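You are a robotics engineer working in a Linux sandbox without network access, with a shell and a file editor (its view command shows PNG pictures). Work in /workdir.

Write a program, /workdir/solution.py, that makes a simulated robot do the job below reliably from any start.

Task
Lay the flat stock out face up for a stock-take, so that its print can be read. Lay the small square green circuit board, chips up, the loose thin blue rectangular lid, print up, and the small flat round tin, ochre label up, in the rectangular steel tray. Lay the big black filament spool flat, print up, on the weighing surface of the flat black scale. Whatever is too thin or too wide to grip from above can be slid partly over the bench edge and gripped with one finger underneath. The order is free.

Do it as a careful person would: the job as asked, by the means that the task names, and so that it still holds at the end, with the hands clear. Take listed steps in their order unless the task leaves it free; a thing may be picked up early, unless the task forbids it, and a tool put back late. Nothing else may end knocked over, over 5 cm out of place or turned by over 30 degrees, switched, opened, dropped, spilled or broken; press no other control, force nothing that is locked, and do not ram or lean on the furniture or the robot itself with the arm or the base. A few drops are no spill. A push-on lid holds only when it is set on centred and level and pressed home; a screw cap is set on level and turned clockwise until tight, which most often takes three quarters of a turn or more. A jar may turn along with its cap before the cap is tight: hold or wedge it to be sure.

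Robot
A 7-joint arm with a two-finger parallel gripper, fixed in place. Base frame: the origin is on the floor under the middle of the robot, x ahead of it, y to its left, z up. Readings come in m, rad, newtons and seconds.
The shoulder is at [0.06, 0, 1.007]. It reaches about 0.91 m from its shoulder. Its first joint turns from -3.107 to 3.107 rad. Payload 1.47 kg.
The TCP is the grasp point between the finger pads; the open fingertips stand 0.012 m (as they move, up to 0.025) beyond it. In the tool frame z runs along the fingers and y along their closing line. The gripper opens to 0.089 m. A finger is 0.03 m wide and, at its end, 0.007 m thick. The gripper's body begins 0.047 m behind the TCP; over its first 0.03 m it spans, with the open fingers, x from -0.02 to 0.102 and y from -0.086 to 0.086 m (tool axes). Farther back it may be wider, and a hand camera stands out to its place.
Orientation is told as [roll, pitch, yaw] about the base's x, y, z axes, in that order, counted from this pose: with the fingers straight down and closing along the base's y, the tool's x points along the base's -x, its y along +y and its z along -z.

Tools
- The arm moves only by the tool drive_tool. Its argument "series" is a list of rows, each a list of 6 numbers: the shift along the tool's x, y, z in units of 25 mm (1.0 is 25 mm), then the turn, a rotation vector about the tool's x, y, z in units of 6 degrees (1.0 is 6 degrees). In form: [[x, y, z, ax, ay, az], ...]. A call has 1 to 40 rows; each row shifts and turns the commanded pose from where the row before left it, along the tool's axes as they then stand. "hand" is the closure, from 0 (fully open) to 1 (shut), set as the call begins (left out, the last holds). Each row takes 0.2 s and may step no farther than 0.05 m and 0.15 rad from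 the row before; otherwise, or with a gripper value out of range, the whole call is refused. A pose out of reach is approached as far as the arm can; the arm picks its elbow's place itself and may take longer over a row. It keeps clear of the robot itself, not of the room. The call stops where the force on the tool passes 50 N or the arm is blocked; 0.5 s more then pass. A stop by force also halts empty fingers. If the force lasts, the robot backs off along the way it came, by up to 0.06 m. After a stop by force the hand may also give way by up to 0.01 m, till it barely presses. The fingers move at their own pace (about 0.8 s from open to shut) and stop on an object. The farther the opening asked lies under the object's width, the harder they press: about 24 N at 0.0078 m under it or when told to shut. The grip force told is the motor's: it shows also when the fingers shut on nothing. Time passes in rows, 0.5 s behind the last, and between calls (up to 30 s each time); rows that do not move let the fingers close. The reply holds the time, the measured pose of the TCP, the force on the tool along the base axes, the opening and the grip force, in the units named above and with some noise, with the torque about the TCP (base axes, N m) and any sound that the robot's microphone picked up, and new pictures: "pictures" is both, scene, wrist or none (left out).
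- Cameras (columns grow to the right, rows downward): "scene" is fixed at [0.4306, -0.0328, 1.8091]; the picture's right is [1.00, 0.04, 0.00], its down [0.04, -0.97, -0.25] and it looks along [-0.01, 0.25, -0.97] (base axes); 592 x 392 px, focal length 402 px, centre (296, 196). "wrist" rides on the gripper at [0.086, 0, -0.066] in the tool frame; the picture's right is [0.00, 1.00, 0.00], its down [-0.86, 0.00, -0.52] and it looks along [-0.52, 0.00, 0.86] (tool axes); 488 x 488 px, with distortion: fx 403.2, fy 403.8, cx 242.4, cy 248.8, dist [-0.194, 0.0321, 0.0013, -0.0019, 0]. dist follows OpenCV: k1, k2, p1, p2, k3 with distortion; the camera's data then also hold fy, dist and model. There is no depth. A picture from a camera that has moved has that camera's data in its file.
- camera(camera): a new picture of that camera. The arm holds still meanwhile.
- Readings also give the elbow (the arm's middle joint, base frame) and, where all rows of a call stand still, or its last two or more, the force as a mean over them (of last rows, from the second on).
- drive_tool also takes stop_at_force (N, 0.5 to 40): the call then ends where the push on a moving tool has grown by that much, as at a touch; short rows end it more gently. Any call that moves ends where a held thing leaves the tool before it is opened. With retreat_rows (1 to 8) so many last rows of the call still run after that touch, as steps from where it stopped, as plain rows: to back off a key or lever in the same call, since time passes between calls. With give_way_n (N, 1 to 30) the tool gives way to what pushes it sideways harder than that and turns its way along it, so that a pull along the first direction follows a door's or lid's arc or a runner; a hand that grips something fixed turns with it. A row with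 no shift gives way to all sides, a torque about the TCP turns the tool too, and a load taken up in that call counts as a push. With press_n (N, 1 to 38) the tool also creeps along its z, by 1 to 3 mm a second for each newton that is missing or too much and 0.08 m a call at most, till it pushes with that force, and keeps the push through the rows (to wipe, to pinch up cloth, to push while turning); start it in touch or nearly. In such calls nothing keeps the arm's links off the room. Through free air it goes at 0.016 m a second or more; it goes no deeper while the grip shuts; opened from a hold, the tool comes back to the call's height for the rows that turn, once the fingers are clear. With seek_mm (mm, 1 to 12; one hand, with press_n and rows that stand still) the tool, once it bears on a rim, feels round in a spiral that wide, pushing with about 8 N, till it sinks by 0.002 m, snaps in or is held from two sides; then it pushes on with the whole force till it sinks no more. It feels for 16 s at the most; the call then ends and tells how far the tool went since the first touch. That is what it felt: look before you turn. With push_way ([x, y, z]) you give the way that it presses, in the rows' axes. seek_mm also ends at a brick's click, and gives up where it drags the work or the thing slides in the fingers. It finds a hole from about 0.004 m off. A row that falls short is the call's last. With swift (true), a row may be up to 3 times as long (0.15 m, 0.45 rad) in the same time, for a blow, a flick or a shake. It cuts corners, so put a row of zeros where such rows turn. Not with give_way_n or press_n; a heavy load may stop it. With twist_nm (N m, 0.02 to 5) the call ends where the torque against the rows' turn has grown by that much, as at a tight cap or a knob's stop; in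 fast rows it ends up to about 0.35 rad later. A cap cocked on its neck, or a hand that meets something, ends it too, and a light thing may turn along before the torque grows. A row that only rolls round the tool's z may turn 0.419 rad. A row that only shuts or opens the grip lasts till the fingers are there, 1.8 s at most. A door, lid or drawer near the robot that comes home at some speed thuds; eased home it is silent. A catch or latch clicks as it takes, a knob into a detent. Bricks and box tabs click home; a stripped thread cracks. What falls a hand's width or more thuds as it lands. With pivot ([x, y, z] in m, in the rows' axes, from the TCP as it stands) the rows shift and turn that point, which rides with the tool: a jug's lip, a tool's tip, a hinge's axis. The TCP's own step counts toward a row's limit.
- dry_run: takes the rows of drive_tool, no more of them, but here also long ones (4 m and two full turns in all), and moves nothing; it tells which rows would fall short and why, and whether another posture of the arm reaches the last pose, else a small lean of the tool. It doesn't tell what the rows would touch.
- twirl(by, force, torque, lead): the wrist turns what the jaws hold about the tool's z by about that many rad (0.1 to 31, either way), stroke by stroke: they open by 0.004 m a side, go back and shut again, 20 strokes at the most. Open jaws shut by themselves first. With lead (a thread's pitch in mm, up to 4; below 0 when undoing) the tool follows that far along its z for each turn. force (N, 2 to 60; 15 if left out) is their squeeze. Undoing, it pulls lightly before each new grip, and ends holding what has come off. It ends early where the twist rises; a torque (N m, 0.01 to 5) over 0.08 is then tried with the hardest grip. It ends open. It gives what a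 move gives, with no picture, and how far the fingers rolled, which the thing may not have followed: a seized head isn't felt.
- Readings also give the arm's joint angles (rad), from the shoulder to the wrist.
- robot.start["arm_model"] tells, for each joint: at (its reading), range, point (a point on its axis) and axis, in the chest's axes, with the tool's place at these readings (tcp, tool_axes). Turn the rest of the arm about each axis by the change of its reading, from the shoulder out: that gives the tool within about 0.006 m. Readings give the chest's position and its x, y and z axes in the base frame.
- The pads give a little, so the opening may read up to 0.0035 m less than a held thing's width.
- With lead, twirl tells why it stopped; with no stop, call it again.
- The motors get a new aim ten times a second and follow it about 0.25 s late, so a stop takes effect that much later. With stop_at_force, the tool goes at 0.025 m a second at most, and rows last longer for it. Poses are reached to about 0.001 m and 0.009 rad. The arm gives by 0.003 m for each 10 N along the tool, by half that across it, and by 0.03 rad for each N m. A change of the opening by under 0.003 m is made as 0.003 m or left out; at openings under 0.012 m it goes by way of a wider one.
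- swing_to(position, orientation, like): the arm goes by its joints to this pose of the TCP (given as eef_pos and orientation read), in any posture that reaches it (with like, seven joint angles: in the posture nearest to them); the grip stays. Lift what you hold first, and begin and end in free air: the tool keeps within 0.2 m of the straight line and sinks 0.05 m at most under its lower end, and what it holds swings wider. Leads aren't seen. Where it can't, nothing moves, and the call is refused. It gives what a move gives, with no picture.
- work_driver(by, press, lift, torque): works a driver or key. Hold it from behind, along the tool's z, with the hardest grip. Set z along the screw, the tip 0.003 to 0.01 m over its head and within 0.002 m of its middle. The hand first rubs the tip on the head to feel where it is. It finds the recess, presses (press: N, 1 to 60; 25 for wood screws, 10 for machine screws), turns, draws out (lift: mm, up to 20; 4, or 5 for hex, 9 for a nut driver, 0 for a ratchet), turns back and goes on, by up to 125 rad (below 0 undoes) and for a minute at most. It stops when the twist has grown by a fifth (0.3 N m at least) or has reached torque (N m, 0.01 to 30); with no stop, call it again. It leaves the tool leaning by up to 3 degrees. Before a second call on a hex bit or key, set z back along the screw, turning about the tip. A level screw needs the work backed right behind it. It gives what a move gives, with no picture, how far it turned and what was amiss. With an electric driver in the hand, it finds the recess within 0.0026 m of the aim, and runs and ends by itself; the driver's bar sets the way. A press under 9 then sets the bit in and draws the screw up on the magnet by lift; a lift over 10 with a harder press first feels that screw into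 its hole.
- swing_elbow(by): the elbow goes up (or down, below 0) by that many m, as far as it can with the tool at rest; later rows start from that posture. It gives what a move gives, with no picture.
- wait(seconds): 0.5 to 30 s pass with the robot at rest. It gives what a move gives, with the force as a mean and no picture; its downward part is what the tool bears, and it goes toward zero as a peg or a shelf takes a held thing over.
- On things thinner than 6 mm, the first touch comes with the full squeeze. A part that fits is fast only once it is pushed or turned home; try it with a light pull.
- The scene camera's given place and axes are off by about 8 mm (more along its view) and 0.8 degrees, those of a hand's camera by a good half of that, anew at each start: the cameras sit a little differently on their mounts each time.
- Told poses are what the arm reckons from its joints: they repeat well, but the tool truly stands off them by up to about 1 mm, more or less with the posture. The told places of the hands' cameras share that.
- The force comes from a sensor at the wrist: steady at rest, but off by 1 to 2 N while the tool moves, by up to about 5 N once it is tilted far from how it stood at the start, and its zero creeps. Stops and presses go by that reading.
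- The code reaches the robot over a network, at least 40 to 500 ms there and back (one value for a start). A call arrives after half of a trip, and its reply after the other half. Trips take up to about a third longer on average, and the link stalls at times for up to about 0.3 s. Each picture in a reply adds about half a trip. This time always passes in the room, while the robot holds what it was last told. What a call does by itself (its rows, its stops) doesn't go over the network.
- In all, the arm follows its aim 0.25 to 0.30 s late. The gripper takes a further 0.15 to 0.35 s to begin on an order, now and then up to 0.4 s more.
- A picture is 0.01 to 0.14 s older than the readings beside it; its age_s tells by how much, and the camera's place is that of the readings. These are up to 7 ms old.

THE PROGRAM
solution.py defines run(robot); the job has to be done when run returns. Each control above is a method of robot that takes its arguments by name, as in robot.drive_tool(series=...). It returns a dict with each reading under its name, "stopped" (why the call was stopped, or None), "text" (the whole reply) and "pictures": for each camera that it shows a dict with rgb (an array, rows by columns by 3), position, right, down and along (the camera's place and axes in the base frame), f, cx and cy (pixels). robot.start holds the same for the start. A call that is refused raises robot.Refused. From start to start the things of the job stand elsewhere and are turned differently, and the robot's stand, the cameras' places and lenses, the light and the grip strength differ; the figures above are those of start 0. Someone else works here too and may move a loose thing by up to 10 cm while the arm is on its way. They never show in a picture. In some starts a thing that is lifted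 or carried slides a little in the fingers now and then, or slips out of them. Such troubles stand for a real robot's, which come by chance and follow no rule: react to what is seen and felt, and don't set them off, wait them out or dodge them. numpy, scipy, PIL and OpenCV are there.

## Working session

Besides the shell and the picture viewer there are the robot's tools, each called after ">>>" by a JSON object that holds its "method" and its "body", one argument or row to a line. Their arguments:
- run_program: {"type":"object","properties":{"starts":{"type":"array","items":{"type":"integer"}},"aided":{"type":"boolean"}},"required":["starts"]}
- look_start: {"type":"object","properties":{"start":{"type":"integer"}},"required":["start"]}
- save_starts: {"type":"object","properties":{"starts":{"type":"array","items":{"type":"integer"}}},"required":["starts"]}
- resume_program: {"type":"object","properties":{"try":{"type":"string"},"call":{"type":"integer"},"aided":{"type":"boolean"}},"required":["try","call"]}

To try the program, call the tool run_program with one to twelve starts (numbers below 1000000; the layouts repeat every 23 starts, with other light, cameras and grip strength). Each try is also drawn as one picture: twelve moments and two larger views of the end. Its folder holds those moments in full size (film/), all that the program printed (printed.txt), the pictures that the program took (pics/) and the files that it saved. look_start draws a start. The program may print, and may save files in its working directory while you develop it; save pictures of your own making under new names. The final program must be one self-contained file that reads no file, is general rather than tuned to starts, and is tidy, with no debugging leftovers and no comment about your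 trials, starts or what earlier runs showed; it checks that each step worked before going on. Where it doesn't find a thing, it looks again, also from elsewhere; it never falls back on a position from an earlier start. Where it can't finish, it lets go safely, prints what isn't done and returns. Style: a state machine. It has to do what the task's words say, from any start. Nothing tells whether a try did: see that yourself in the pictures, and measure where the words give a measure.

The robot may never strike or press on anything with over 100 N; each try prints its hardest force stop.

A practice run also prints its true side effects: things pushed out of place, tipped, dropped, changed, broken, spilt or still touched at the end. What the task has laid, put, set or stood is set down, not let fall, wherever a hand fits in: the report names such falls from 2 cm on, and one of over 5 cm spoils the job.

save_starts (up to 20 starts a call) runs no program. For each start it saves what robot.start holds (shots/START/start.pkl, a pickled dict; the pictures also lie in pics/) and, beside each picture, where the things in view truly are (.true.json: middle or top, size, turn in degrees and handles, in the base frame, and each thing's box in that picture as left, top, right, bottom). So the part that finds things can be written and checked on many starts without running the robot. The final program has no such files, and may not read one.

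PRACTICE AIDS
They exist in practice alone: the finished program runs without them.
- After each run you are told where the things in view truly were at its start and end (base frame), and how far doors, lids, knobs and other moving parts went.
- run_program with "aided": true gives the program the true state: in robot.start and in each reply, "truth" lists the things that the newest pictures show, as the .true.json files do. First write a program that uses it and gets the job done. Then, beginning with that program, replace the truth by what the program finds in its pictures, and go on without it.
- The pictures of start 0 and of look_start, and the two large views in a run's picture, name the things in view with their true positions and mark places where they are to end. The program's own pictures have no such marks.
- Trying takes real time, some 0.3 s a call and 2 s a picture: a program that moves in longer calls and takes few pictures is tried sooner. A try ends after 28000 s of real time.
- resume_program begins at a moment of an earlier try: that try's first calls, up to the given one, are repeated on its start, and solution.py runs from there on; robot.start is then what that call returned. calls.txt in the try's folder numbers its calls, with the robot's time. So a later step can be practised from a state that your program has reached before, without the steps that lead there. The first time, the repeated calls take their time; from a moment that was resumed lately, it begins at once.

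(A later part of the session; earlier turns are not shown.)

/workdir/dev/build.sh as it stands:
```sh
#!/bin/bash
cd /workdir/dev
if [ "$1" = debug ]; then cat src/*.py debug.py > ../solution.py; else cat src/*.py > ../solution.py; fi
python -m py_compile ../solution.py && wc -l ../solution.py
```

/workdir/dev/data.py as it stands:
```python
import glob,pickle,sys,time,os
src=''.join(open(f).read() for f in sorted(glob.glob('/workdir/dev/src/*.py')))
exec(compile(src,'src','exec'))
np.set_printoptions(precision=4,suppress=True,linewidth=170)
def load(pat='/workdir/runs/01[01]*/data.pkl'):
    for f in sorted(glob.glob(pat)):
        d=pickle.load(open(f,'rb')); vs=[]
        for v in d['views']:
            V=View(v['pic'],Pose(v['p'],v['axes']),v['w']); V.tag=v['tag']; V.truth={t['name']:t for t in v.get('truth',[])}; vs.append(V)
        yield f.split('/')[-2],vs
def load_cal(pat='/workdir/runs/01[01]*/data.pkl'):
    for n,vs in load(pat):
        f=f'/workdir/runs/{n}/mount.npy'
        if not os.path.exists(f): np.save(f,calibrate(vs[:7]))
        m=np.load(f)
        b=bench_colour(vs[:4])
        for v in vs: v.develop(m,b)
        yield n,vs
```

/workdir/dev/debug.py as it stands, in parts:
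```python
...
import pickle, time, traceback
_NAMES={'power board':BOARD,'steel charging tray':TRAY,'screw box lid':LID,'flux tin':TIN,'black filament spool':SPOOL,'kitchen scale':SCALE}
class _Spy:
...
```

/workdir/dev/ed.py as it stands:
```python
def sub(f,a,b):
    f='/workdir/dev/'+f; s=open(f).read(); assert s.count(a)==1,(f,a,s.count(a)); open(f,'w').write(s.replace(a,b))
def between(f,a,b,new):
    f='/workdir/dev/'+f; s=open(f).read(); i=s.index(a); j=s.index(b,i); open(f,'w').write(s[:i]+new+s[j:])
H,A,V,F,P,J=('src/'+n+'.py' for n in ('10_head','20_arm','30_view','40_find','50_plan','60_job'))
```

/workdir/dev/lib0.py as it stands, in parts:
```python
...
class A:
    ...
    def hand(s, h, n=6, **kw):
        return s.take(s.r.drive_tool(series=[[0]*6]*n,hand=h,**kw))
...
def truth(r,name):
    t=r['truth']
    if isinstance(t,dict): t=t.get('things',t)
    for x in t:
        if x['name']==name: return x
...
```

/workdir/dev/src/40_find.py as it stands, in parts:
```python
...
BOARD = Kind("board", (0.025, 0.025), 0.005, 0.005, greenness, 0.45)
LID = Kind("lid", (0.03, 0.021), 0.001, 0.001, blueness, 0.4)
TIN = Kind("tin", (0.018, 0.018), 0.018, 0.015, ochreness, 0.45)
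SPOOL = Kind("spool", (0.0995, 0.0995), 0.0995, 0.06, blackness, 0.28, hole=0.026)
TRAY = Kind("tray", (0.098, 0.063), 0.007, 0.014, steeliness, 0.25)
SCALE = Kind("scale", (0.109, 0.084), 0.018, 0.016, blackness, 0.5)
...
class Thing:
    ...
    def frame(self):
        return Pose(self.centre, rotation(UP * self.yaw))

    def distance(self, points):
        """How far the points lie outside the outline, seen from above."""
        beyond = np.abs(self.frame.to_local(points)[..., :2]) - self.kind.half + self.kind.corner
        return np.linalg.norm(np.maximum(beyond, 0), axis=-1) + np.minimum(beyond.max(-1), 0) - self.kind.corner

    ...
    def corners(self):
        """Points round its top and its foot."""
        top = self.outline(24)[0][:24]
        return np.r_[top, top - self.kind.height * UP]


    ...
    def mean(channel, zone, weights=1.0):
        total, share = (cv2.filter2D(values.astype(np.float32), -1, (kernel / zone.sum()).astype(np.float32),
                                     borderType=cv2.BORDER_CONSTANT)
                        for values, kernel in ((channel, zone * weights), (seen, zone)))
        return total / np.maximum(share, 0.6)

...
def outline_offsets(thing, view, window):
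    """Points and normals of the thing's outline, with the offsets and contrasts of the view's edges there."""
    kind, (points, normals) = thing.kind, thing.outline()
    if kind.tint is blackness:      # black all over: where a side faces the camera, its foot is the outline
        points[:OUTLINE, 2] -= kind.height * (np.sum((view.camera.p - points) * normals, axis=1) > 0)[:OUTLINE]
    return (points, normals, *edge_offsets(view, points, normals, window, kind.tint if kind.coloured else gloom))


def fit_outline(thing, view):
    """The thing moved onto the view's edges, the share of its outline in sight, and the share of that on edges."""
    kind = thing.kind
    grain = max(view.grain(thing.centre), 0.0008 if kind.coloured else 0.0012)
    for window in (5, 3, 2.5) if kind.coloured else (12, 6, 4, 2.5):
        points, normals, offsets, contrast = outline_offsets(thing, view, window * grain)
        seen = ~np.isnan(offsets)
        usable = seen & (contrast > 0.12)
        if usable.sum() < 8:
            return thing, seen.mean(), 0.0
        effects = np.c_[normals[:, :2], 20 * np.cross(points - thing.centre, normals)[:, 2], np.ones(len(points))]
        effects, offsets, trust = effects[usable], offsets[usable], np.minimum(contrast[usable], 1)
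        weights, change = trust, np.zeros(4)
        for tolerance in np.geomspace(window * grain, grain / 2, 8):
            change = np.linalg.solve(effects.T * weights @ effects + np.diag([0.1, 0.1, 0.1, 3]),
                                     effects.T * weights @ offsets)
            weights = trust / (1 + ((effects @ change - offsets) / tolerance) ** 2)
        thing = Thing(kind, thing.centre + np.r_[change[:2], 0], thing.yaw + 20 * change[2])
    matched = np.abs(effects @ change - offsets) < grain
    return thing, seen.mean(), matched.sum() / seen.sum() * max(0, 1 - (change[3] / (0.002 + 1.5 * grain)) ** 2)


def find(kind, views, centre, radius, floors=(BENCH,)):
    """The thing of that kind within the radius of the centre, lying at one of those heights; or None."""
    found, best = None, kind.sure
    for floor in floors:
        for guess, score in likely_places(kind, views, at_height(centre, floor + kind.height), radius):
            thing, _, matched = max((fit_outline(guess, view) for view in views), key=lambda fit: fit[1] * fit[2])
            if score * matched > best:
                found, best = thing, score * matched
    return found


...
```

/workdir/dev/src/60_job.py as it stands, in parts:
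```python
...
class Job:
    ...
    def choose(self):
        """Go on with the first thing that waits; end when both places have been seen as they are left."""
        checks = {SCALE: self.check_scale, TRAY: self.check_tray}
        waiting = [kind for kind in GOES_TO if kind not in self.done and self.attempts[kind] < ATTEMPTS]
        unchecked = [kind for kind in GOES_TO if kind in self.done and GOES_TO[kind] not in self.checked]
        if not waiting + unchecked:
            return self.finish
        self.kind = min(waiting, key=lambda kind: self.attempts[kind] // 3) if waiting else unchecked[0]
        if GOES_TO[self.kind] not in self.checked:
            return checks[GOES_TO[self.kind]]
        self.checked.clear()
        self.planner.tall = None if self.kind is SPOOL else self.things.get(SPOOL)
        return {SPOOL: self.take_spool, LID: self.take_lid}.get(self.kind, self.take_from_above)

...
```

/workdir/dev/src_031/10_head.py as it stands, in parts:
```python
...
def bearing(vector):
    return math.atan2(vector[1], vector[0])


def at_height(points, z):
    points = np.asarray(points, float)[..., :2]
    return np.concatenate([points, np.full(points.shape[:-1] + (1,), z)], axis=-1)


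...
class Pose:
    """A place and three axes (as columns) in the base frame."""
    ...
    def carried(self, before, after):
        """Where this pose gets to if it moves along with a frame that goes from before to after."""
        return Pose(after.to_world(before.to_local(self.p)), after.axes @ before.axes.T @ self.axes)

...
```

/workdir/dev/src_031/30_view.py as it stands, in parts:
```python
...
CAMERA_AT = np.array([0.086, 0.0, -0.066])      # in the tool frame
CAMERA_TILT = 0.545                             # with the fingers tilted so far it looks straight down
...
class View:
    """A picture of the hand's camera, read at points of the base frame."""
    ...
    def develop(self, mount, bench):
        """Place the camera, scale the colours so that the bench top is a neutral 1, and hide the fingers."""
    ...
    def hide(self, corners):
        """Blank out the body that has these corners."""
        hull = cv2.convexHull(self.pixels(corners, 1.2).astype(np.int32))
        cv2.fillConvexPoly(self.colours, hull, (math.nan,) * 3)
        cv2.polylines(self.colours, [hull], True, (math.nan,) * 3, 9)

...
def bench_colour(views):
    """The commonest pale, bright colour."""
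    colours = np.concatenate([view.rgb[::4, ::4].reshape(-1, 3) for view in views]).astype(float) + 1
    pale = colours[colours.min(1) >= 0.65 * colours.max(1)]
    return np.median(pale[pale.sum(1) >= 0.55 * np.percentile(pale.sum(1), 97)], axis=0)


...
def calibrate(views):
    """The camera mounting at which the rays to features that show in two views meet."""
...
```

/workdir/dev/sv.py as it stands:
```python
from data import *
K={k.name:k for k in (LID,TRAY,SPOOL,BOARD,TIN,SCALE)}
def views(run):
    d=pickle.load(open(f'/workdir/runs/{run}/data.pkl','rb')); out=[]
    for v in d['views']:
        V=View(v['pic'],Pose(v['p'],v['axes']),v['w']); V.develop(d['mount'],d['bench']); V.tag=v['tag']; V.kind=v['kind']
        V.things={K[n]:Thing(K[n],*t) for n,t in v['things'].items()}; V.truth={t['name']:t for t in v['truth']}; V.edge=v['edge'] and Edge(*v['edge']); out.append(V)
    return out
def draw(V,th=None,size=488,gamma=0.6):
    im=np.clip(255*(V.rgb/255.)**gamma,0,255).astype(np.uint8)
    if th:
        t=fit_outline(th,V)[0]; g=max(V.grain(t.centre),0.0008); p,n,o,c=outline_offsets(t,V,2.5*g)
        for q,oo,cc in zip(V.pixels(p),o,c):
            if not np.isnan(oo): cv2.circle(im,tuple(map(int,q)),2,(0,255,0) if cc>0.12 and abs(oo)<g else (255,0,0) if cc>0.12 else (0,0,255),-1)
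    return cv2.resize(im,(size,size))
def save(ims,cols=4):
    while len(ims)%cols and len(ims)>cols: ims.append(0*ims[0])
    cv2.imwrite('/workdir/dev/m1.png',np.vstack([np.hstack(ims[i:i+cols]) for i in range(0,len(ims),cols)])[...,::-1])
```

View /workdir/dev/m1.png

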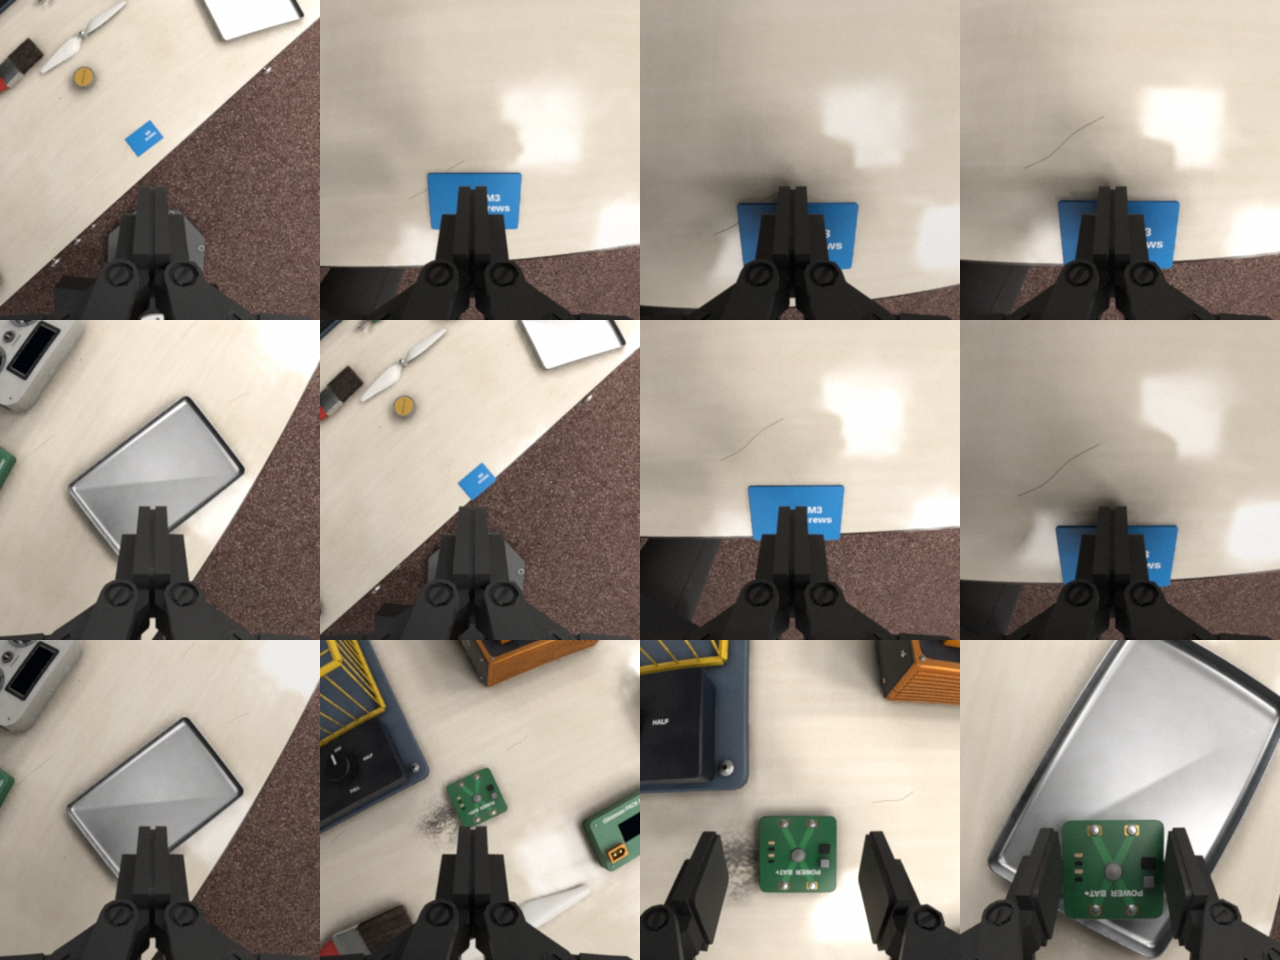

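```bash
cd /workdir; grep -h "confirm lid" runs/02[4-9]*/log.txt runs/03*/log.txt | awk '{print $NF}' | sort -n | head -14 | tr '\n' ' '; echo; cat runs/032_start111/pics/128_wrist.json; echo; cd dev; cat > t22.py <<'EOF'
from sv import *
import json
def clean_views(run):
    out={}
    for f in sorted(glob.glob(f'/workdir/runs/{run}/pics/*_wrist.json'))[1:]:
        j=json.load(open(f)); pic=dict(j); pic['rgb']=cv2.imread(f[:-4]+'png')[...,::-1]
        out[int(os.path.basename(f)[:3])]=pic
    return out
def hand_of(pic):
    right,down,along=(np.array(pic[k]) for k in('right','down','along'))
    cam=np.column_stack([right,down,along]); c,s=math.cos(CAMERA_TILT),math.sin(CAMERA_TILT)
    local=np.column_stack([[0,1,0],[-c,0,-s],[-s,0,c]]); axes=cam@local.T
    return Pose(np.array(pic['position'])-axes@CAMERA_AT,axes)
if __name__=='__main__':
    P=clean_views('032_start111'); keys=sorted(P)
    first=[View(P[k],hand_of(P[k]),0.0887) for k in keys[:8]]; bench=bench_colour(first[:5])
    for v in first: v.develop(np.zeros(6),bench)
    mount=calibrate(first); ims=[]
    for a,ks in ((122,(126,128)),(141,(145,))):
        v=View(P[a],hand_of(P[a]),0); v.develop(mount,bench); lid=find(LID,[v],v.hand.p,0.1); h0=None
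        for k in ks:
            v=View(P[k],hand_of(P[k]),0); v.develop(mount,bench)
            if h0: m=lid.frame.carried(h0,v.hand); lid=Thing(LID,at_height(m.p,lid.centre[2]),bearing(m.axes[:,0]))
            t,seen,m=fit_outline(lid,v); print(k,t.centre-lid.centre,seen,m); h0=v.hand; lid=t
            p,n,o,c=outline_offsets(t,v,0.002); ok=~np.isnan(o); print(np.round(1000*o[ok],1)); print(np.round(c[ok],1))
            ims.append(cv2.resize(draw(v,t,gamma=1)[260:460,120:370],(500,400)))
    save(ims,3)
EOF
python t22.py
```

```text
0.00 0.50 0.52 0.52 0.56 0.56 0.59 0.61 0.62 0.63 0.64 0.65 0.66 0.67 
{"position": [0.506, 0.0794, 0.8694], "right": [0.6895, -0.7244, -0.001], "down": [-0.6823, -0.6499, 0.3349], "along": [-0.2431, -0.2302, -0.9423], "f": 403.2, "cx": 242.4, "cy": 248.8, "fy": 403.8, "dist": [-0.194, 0.0321, 0.0013, -0.0019, 0], "model": "radial", "age_s": 0.019}Traceback (most recent call last):
  File "/workdir/dev/t22.py", line 24, in <module>
    t,seen,m=fit_outline(lid,v); print(k,t.centre-lid.centre,seen,m); h0=v.hand; lid=t
             ~~~~~~~~~~~^^^^^^^
  File "src", line 687, in fit_outline
AttributeError: 'NoneType' object has no attribute 'kind'
```

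View /workdir/dev/m1.png

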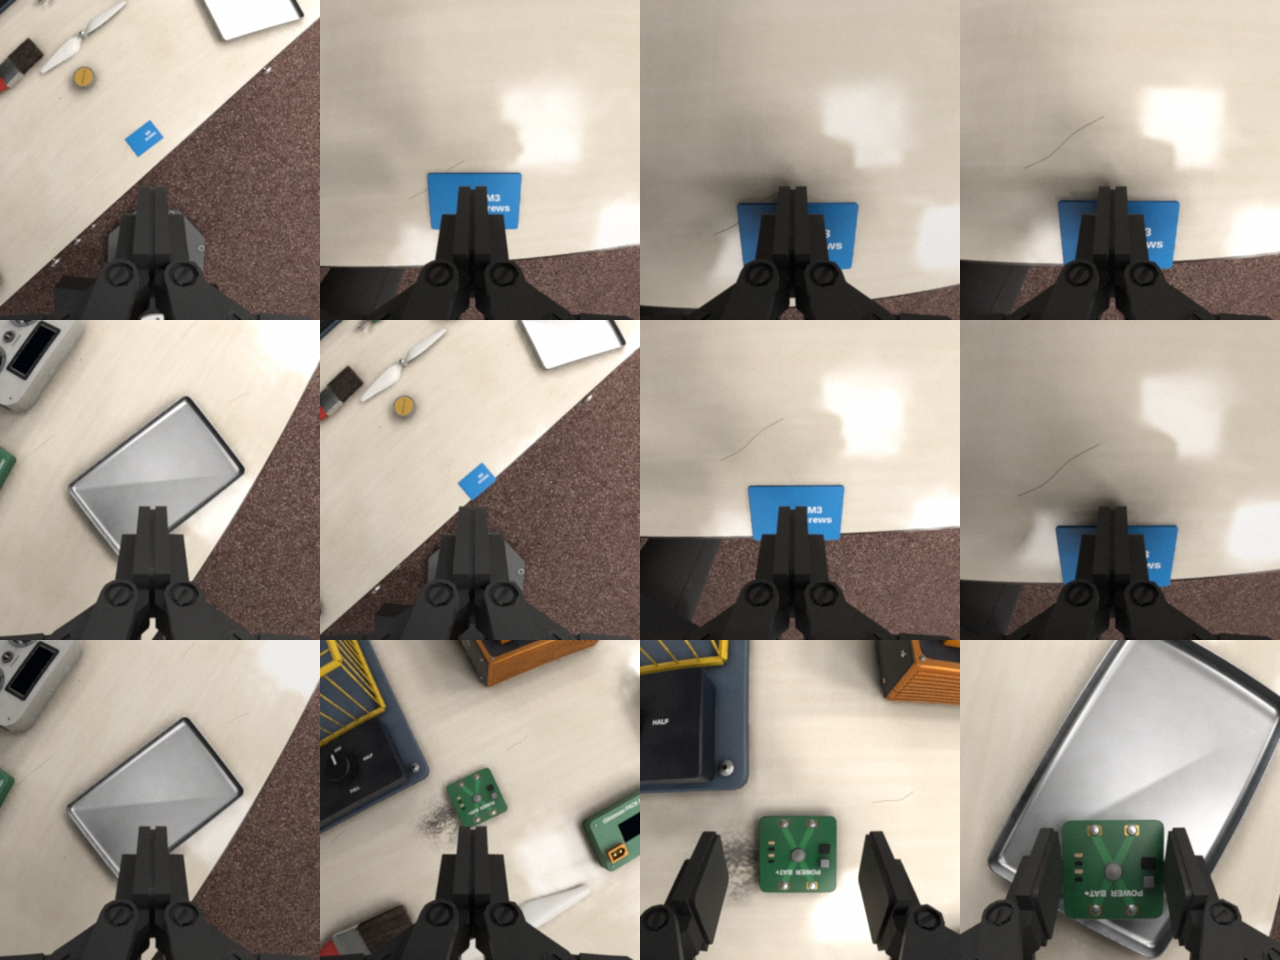

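```bash
cd /workdir; grep "confirm lid" runs/02[4-9]*/log.txt runs/03*/log.txt | awk '$NF<0.78' | sed 's#runs/##; s#/log.txt:##' | cut -c1-100; grep -h "confirm lid" runs/02[4-9]*/log.txt runs/03*/log.txt | wc -l; cd dev; sed -i 's/((122,(126,128)),(141,(145,)))/((116,(122,126,128)),(135,(141,145,)))/; s/lid=find(LID,\[v\],v.hand.p,0.1)/lid=find(LID,[v],v.hand.p,0.3)/; s/if h0: m=/if k==128: m=/' t22.py; python t22.py
```

```text
026_start15   confirm lid False [-3.7, -2.2] shift 5.0 seen 0.39 m 0.70
026_start15   confirm lid False [-3.0, -3.0] shift 4.9 seen 0.56 m 0.50
026_start15   confirm lid False [-0.8, -1.2] shift 2.6 seen 0.42 m 0.66
026_start15   confirm lid False [-3.5, -1.8] shift 5.1 seen 0.39 m 0.69
026_start15   confirm lid False [-3.3, -2.5] shift 5.2 seen 0.56 m 0.52
026_start15   confirm lid False [-0.8, -1.2] shift 2.7 seen 0.40 m 0.67
026_start15   confirm lid True [-3.6, -1.7] shift 5.4 seen 0.37 m 0.72
026_start15   confirm lid False [-4.2, -1.0] shift 0.9 seen 0.28 m 0.64
026_start15   confirm lid False [-2.9, -3.3] shift 4.9 seen 0.57 m 0.52
026_start19   confirm lid True [-6.2, 0.0] shift 6.4 seen 0.40 m 0.71
026_start19   confirm lid True [-7.8, -1.1] shift 1.2 seen 0.28 m 0.71
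026_start19   confirm lid False [-14.8, -6.8] shift 0.0 seen 0.23 m 0.00
026_start19   confirm lid False [-7.0, 1.0] shift 7.7 seen 0.39 m 0.65
026_start19   confirm lid False [-4.8, -0.7] shift 4.7 seen 0.40 m 0.56
026_start19   confirm lid False [-4.9, -0.6] shift 4.6 seen 0.41 m 0.62
026_start19   confirm lid False [-5.2, -0.5] shift 5.3 seen 0.44 m 0.56
026_start19   confirm lid False [-5.2, -0.4] shift 5.0 seen 0.42 m 0.63
026_start19   confirm lid False [-5.2, -0.6] shift 4.7 seen 0.42 m 0.61
026_start19   confirm lid False [-4.9, -0.5] shift 4.8 seen 0.41 m 0.59
028_start15   confirm lid True [1.0, 0.4] shift 5.1 seen 0.31 m 0.76
028_start15   confirm lid False [0.8, 0.8] shift 1.1 seen 0.33 m 0.69
168
122 [0.0006 0.0008 0.    ] 0.5416666666666666 0.9500925333237026
[-0.6 -0.7 -0.7 -0.8 -0.8 -0.8 -0.8 -0.7 -0.6 -0.7 -0.7 -0.8 -0.7 -0.7 -0.8 -1.1 -1.  -0.7 -0.6 -0.6 -0.6 -0.6 -0.6 -0.6 -0.5 -0.5 -0.6 -0.6 -0.5 -0.5 -0.5 -0.6 -0.6
 -0.6 -0.6 -0.5 -0.6 -0.6 -0.6 -0.5 -0.6 -0.6 -0.5 -0.5 -0.6 -0.6 -0.6 -0.6 -0.6 -0.7 -1.  -1.5 -0.9 -0.8 -0.8 -0.8 -0.8 -0.8 -0.7 -0.7 -0.7 -0.7 -0.7 -0.7 -0.7]
[0.5 0.5 0.5 0.5 0.5 0.5 0.5 0.5 0.5 0.5 0.5 0.5 0.5 0.5 0.5 0.3 0.3 0.5 0.5 0.5 0.5 0.5 0.5 0.5 0.5 0.5 0.5 0.5 0.5 0.5 0.5 0.5 0.5 0.5 0.4 0.4 0.4 0.4 0.5 0.5 0.5 0.5
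 0.5 0.5 0.5 0.5 0.4 0.4 0.4 0.4 0.3 0.4 0.4 0.5 0.5 0.5 0.5 0.5 0.5 0.5 0.5 0.4 0.4 0.4 0.4]
126 [0.0008 0.0007 0.    ] 0.25833333333333336 0.7018561860238064
[-0.4 -0.4 -0.4 -0.5 -0.5 -0.4 -0.3 -0.4 -0.4 -0.4 -0.5 -0.8 -0.7 -0.4 -0.3 -0.3 -0.3 -0.3 -0.3 -0.3 -0.4 -0.4 -0.6 -1.7 -1.3 -1.3 -1.3 -1.3 -1.4 -1.4 -1.3]
[0.5 0.5 0.5 0.5 0.5 0.4 0.5 0.5 0.4 0.5 0.5 0.3 0.3 0.4 0.4 0.4 0.4 0.4 0.4 0.2 0.2 0.2 0.1 0.2 0.2 0.2 0.2 0.2 0.2 0.3 0.2]
128 [0.0011 0.0007 0.    ] 0.275 0.7198031249180545
[-0.4 -0.5 -0.4 -0.4 -0.4 -0.4 -0.4 -0.4 -0.3 -0.4 -0.4 -0.5 -0.8 -0.7 -0.3 -0.3 -0.2 -0.3 -0.3 -0.2 -0.4 -0.4 -0.3 -0.4 -1.  -1.8 -1.5 -1.4 -1.4 -1.4 -1.5 -1.5 -1.5]
[0.5 0.5 0.5 0.4 0.5 0.4 0.4 0.4 0.5 0.5 0.5 0.5 0.3 0.3 0.4 0.4 0.4 0.4 0.4 0.4 0.1 0.2 0.2 0.2 0.1 0.2 0.2 0.2 0.2 0.2 0.2 0.2 0.2]
141 [0.0009 0.0014 0.    ] 0.6 0.9418823158876888
[-0.8 -0.8 -0.8 -0.9 -0.9 -0.8 -0.9 -0.8 -0.7 -0.7 -0.7 -0.8 -0.8 -0.9 -0.8 -0.7 -0.7 -0.8 -0.7 -0.8 -1.1 -1.  -0.7 -0.7 -0.6 -0.6 -0.6 -0.6 -0.6 -0.6 -0.6 -0.6 -0.6
 -0.7 -0.7 -0.7 -0.7 -0.7 -0.7 -0.7 -0.7 -0.7 -0.7 -0.7 -0.7 -0.7 -0.7 -0.7 -0.7 -0.7 -0.7 -0.7 -0.7 -0.7 -0.7 -1.  -1.6 -1.  -0.9 -0.8 -0.8 -0.8 -0.8 -0.8 -0.8 -0.8
 -0.8 -0.8 -0.8 -0.9 -0.8 -0.9]
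[0.5 0.5 0.5 0.5 0.5 0.5 0.5 0.5 0.5 0.5 0.5 0.5 0.5 0.5 0.5 0.5 0.5 0.5 0.5 0.5 0.3 0.3 0.5 0.5 0.5 0.5 0.5 0.5 0.5 0.5 0.5 0.5 0.5 0.5 0.5 0.4 0.4 0.4 0.5 0.5 0.4 0.4
 0.4 0.4 0.4 0.4 0.4 0.4 0.4 0.4 0.4 0.4 0.4 0.4 0.4 0.3 0.4 0.4 0.5 0.5 0.5 0.5 0.5 0.5 0.5 0.5 0.5 0.4 0.4 0.4 0.4 0.4]
145 [0.0006 0.0006 0.    ] 0.24166666666666667 0.6854651355799564
[-0.4 -0.4 -0.5 -0.3 -0.3 -0.3 -0.3 -0.2 -0.2 -0.3 -0.7 -0.6 -0.2 -0.2 -0.2 -0.2 -0.1 -0.2 -0.3 -0.5 -0.9 -2.  -1.9 -1.8 -1.8 -1.7 -1.8 -1.8 -1.8]
[0.5 0.5 0.5 0.5 0.5 0.5 0.5 0.5 0.5 0.5 0.3 0.3 0.4 0.4 0.4 0.4 0.4 0.2 0.2 0.2 0.  0.2 0.2 0.2 0.2 0.2 0.2 0.2 0.2]
```

View /workdir/dev/m1.png

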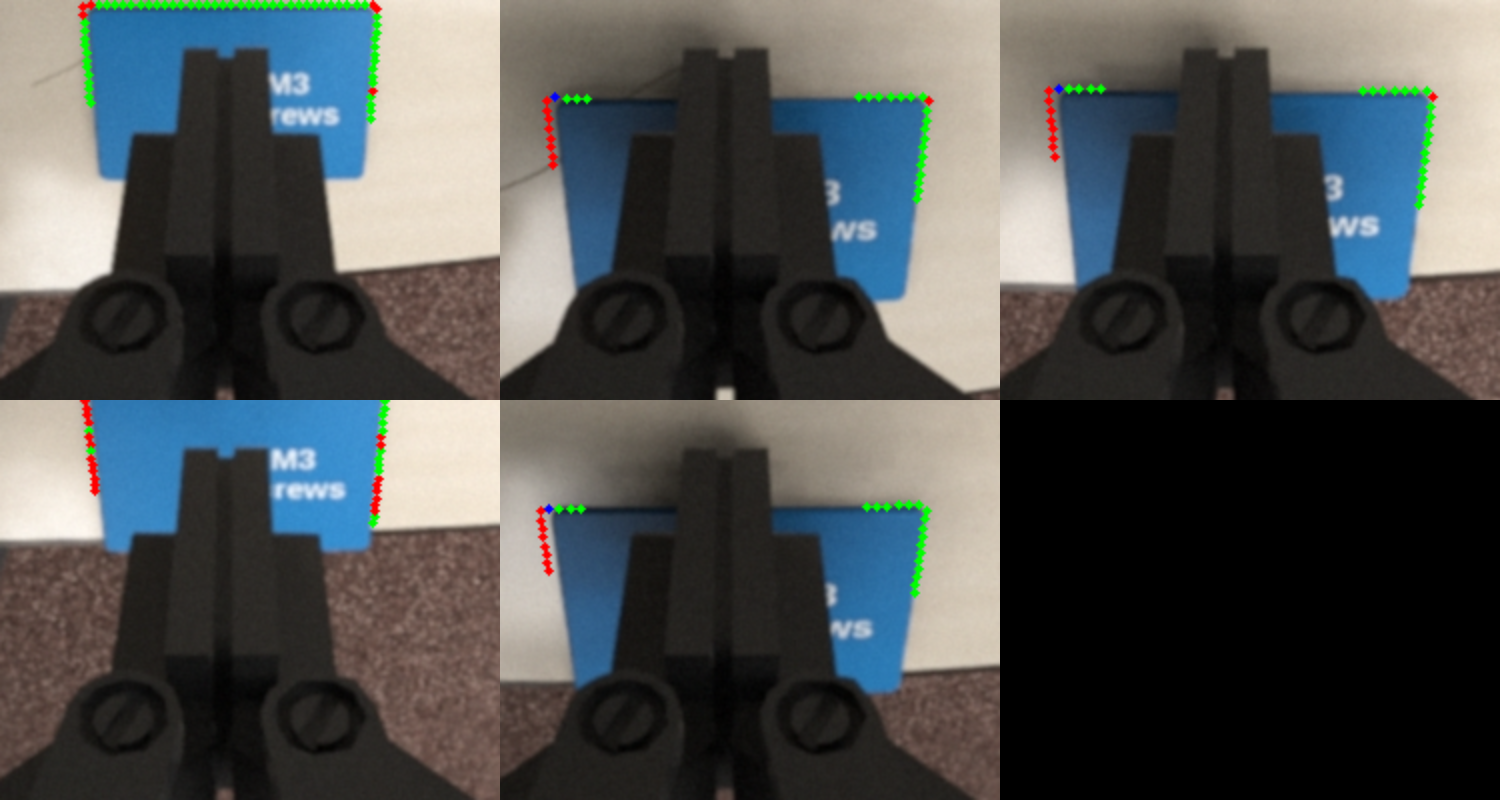

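```bash
cd /workdir/dev; python - <<'EOF'
import json,glob
for i in (0,2,5,19):
    for f in glob.glob(f'/workdir/shots/{i}/**/*.true.json',recursive=True):
        d=json.load(open(f)); d=d if isinstance(d,list) else d.get('things',d)
        for t in d:
            if t['name'] in('screw box lid','power board','flux tin'): print(i,t['name'],t.get('size'),end='; ')
    print()
EOF
cat > t23.py <<'EOF'
from sv import *
for run in sys.argv[1:]:
    out=[]
    for v in views(run):
        if v.tag=='slide_lid':
            t,seen,m=fit_outline(v.things[LID],v); p,n,o,c=outline_offsets(t,v,0.002); ok=~np.isnan(o)&(c>0.12)
            ends=np.abs(n@t.frame.axes[:,0])>0.9
            out.append('%.2f/%.1f'%(m,1000*np.mean([np.median(o[ok&ends&(s*(n@t.frame.axes[:,0])>0)]) for s in(1,-1)])))
    print(run,*out[:10],flush=True)
EOF
python t23.py $(cd ../runs; ls -d 024* 025* 031*) 2>/dev/null
```

```text
0 power board [0.05, 0.05, 0.01]; 0 screw box lid [0.06, 0.042, 0.001]; 0 flux tin [0.042, 0.042, 0.015]; 0 power board [0.05, 0.05, 0.01]; 0 screw box lid [0.06, 0.042, 0.001]; 0 flux tin [0.042, 0.042, 0.015]; 
2 power board [0.05, 0.05, 0.01]; 2 screw box lid [0.06, 0.042, 0.001]; 2 flux tin [0.042, 0.042, 0.015]; 2 power board [0.05, 0.05, 0.01]; 2 screw box lid [0.06, 0.042, 0.001]; 2 flux tin [0.042, 0.042, 0.015]; 
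5 power board [0.05, 0.05, 0.01]; 5 screw box lid [0.06, 0.042, 0.001]; 5 flux tin [0.042, 0.042, 0.015]; 5 power board [0.05, 0.05, 0.01]; 5 screw box lid [0.06, 0.042, 0.001]; 5 flux tin [0.042, 0.042, 0.015]; 
19 power board [0.05, 0.05, 0.01]; 19 screw box lid [0.06, 0.042, 0.001]; 19 flux tin [0.042, 0.042, 0.015]; 19 power board [0.05, 0.05, 0.01]; 19 screw box lid [0.06, 0.042, 0.001]; 19 flux tin [0.042, 0.042, 0.015]; 
024_start1 0.98/-0.3 1.00/-0.0 1.00/0.0 1.00/-0.1 1.00/-0.0 1.00/0.0
024_start2 0.98/-0.5 1.00/-0.2 1.00/-0.1 1.00/-0.1 1.00/-0.1 1.00/-0.1 1.00/-0.2 1.00/-0.2 1.00/-0.1 1.00/-0.1
024_start3 0.98/-0.5 0.99/-0.4 0.99/-0.4 0.99/-0.4 0.99/-0.4 0.99/-0.3
024_start5 0.97/-0.7 0.93/-0.9 0.89/-1.2 0.91/-1.2 0.89/-1.2 0.89/-1.2
024_start7 0.99/-0.3 1.00/0.1 1.00/0.3 0.99/0.4 0.99/0.4 0.99/0.4
024_start8 0.98/-0.4 0.99/-0.4 0.99/-0.4 0.99/-0.4 0.99/-0.4 0.99/-0.4
025_start10 0.99/-0.4 0.99/-0.4 0.99/-0.4 0.96/-0.4 0.99/-0.5 0.96/-0.5
025_start11 0.98/-0.5 0.97/-0.4 0.99/-0.3 0.99/-0.4 0.99/-0.4 0.99/-0.4
025_start12 0.98/-0.5 0.99/-0.5 0.98/-0.6 0.99/-0.5 0.99/-0.5 0.98/-0.5
025_start14 0.99/-0.4 1.00/-0.1 1.00/0.0 1.00/-0.0 1.00/-0.0 1.00/0.0
025_start5 0.99/-0.3 0.99/0.4 0.99/0.6 0.99/0.6 0.98/0.6 0.98/0.7
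025_start9 0.98/-0.4 1.00/-0.1 1.00/0.1 1.00/0.1 1.00/0.0 1.00/0.0
031_start28 1.00/-0.3 1.00/-0.3 1.00/-0.3 1.00/-0.3 1.00/-0.3 0.99/-0.3 1.00/-0.2 0.99/-0.3 0.99/-0.3
031_start42 1.00/-0.1 1.00/-0.1 1.00/-0.1 1.00/-0.1 1.00/-0.0 1.00/-0.1 1.00/-0.1 1.00/-0.1 1.00/-0.1
```

```bash
cd /workdir/dev; cat > t24.py <<'EOF'
from sv import *
import inspect,re
i=src.index('def fit_outline'); j=src.index('def find(')
exec(src[i:j].replace('def fit_outline','def fit2').replace('[0.1, 0.1, 0.1, 3]','[0.03, 0.03, 0.03, 0.7]'))
NM={BOARD:'power board',TRAY:'steel charging tray',LID:'screw box lid',TIN:'flux tin',SPOOL:'black filament spool',SCALE:'kitchen scale'}
for run in sys.argv[1:]:
    for n,v in enumerate(views(run)):
        if v.tag=='survey': continue
        kinds={'check_tray':[TRAY],'check_scale':[SCALE],'lay':[]}.get(v.tag,[K[v.kind]])
        for k in kinds:
            if k not in v.things: continue
            if k is SCALE and SPOOL in v.things and v.things[SCALE].distance(v.things[SPOOL].centre)<0: v.hide(v.things[SPOOL].corners())
            a=fit_outline(v.things[k],v); b=fit2(v.things[k],v); t=v.truth.get(NM[k])
            if t: print(run,n,v.tag,k.name,'%.2f %.2f %.2f'%(a[1],a[2],b[2]),*['%.1f'%(1000*np.linalg.norm(x[0].centre[:2]-t['centre'][:2])) for x in(a,b)])
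EOF
cd ../runs; ls -d 019* 024* 025* 031* | xargs -P 6 -n 2 sh -c 'cd ../dev; python t24.py "$@" 2>/dev/null' _ > /tmp/fit.txt; cd ../dev; python - <<'EOF'
import collections,numpy as np
g=collections.defaultdict(list)
for l in open('/tmp/fit.txt'):
    p=l.split()
    if len(p)==9: g[p[2],p[3]].append(list(map(float,p[4:])))
for k,v in sorted(g.items()):
    v=np.array(v); ok=v[:,3]<8
    print(k,len(v),'ok',ok.sum(),'m min',v[ok,1].min(),v[ok,2].min(),'mean %.2f %.2f'%tuple(v[ok,1:3].mean(0)),'err mean %.2f %.2f'%tuple(v[ok,3:5].mean(0)),'max',*v[ok,3:5].max(0),'| moved m max',*(v[~ok,1:3].max(0) if (~ok).any() else []))
EOF
sed -i "s/^if __name__.*/if __name__=='__main__':\n    i=src.index('def fit_outline'); j=src.index('def find('); exec(src[i:j].replace('[0.1, 0.1, 0.1, 3]','[0.03, 0.03, 0.03, 0.7]'))/" t22.py; python t22.py | grep '^1[0-9][0-9] '
```

```text
('check_scale', 'scale') 67 ok 67 m min 0.36 0.35 mean 0.82 0.82 err mean 1.55 1.54 max 3.0 3.0 | moved m max
('check_tray', 'tray') 109 ok 109 m min 0.8 0.7 mean 0.93 0.93 err mean 1.33 1.33 max 3.1 3.1 | moved m max
('grip', 'board') 23 ok 21 m min 0.97 0.97 mean 1.00 1.00 err mean 1.37 1.37 max 3.0 3.0 | moved m max 0.0 0.0
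('grip', 'spool') 29 ok 26 m min 0.65 0.63 mean 0.82 0.81 err mean 1.54 1.58 max 2.8 3.0 | moved m max 0.15 0.15
('grip', 'tin') 25 ok 24 m min 0.96 0.96 mean 0.99 0.99 err mean 1.21 1.21 max 2.4 2.4 | moved m max 0.0 0.0
('pinch_lid', 'lid') 49 ok 49 m min 0.91 0.91 mean 0.98 0.97 err mean 1.79 1.78 max 4.9 4.9 | moved m max
('slide_lid', 'lid') 161 ok 161 m min 0.89 0.87 mean 0.99 0.99 err mean 1.36 1.39 max 4.7 4.9 | moved m max
('slide_nearer', 'board') 2 ok 2 m min 1.0 1.0 mean 1.00 1.00 err mean 1.05 1.05 max 1.1 1.1 | moved m max
('slide_nearer', 'tin') 2 ok 2 m min 0.97 0.96 mean 0.97 0.97 err mean 0.75 0.75 max 1.0 1.0 | moved m max
('take_from_above', 'board') 30 ok 24 m min 0.98 0.98 mean 0.99 0.99 err mean 1.22 1.22 max 3.0 3.0 | moved m max 0.0 0.0
('take_from_above', 'tin') 26 ok 21 m min 0.94 0.94 mean 0.98 0.97 err mean 1.12 1.12 max 2.0 2.0 | moved m max 0.0 0.0
('take_lid', 'lid') 4 ok 2 m min 0.98 0.98 mean 0.98 0.98 err mean 0.95 0.95 max 1.0 1.0 | moved m max 0.0 0.0
('take_spool', 'spool') 29 ok 27 m min 0.65 0.64 mean 0.93 0.93 err mean 1.39 1.39 max 2.3 2.3 | moved m max 0.07 0.06
122 [0.0007 0.0009 0.    ] 0.5416666666666666 0.9356847858482176
126 [0.0013 0.0006 0.    ] 0.25833333333333336 0.9409218356537348
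128 [0.0012 0.0007 0.    ] 0.2833333333333333 0.8801465508768518
141 [0.001  0.0015 0.    ] 0.6 0.9267154007093663
145 [0.0015 0.0006 0.    ] 0.25833333333333336 0.85724378385371
```

```bash
cd /workdir; for k in scale spool board tin; do echo -n "$k: "; grep -h "confirm $k" runs/02[4-7]*/log.txt runs/031*/log.txt | awk '{print $NF}' | sort -n | head -12 | tr '\n' ' '; grep -h "confirm $k" runs/02[4-7]*/log.txt runs/031*/log.txt | wc -l; done; grep -h "has_moved" runs/02[4-7]*/log.txt runs/031*/log.txt | awk '{print $2,$NF}' | sort -k1,1 -k2n | awk '{a[$1]=a[$1]" "$2} END{for(k in a) print k, substr(a[k],1,80)}'; for k in spool tray board tin lid; do echo -n "find $k: "; grep -h "find $k \[" runs/02[4-5]*/log.txt runs/031*/log.txt | sed 's/.*sc //' | awk '{printf "%.2f\n", $1*$5}' | sort -n | head -10 | tr '\n' ' '; echo; done
```

```text
scale: 0.93 0.97 0.98 0.98 0.98 0.98 0.98 0.98 0.98 0.99 0.99 0.99 74
spool: 0.09 0.10 0.14 0.15 0.16 0.65 0.73 0.75 0.80 0.81 0.81 0.83 30
board: 0.00 0.00 0.65 0.74 0.80 0.81 0.82 0.83 0.89 0.97 0.98 0.99 43
tin: 0.96 0.97 0.97 0.98 0.98 0.98 0.98 0.98 0.98 0.98 0.99 0.99 28
scale  1.00 1.00 1.00 1.00 1.00 1.00 1.00 1.00 1.00 1.00 1.00 1.00 1.00 1.00 1.00 1.00
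tray  0.79 0.81 0.86 0.88 0.89 0.90 0.93 0.93 0.94 0.94 0.94 0.94 0.94 0.95 0.95 0.96
find spool: 0.46 0.47 0.48 0.48 0.48 0.48 0.49 0.49 0.49 0.50 
find tray: 0.39 0.48 0.49 0.51 0.52 0.53 0.53 0.53 0.54 0.54 
find board: 0.56 0.59 0.60 0.60 0.61 0.63 0.63 0.65 0.65 0.65 
find tin: 0.87 0.89 0.90 0.90 0.91 0.91 0.91 0.91 0.91 0.92 
find lid: 0.82 0.86 0.86 0.86 0.86 0.86 0.86 0.86 0.86 0.86 
```

```bash
cd /workdir/dev; python - <<'EOF'
from ed import *
sub(F,"np.diag([0.1, 0.1, 0.1, 3])","np.diag([0.03, 0.03, 0.03, 0.7])")
EOF
cd ..; dev/build.sh
cat > dev/ends.py <<'EOF'
import sys,glob,json,cv2,numpy as np
tiles=[]
for run in sorted(glob.glob(f'/workdir/runs/{sys.argv[1]}_start*')):
    files=sorted(glob.glob(run+'/pics/*_wrist.png'),key=lambda f:int(f.split('/')[-1].split('_')[0]))
    a,b=(cv2.imread(f) for f in files[-2:])
    t=np.hstack([cv2.resize(a[90:400,90:400],(290,290),interpolation=cv2.INTER_AREA),cv2.resize(b[100:390,150:340],(150,290),interpolation=cv2.INTER_AREA)])
    cv2.putText(t,run.split('start')[-1],(4,18),0,0.6,(0,0,255),2); tiles.append(t)
while len(tiles)%3: tiles.append(0*tiles[0])
cv2.imwrite('/workdir/dev/m1.png',np.vstack([np.hstack(tiles[i:i+3]) for i in range(0,len(tiles),3)]))
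EOF
python dev/ends.py 032
```

```text
1451 ../solution.py
```

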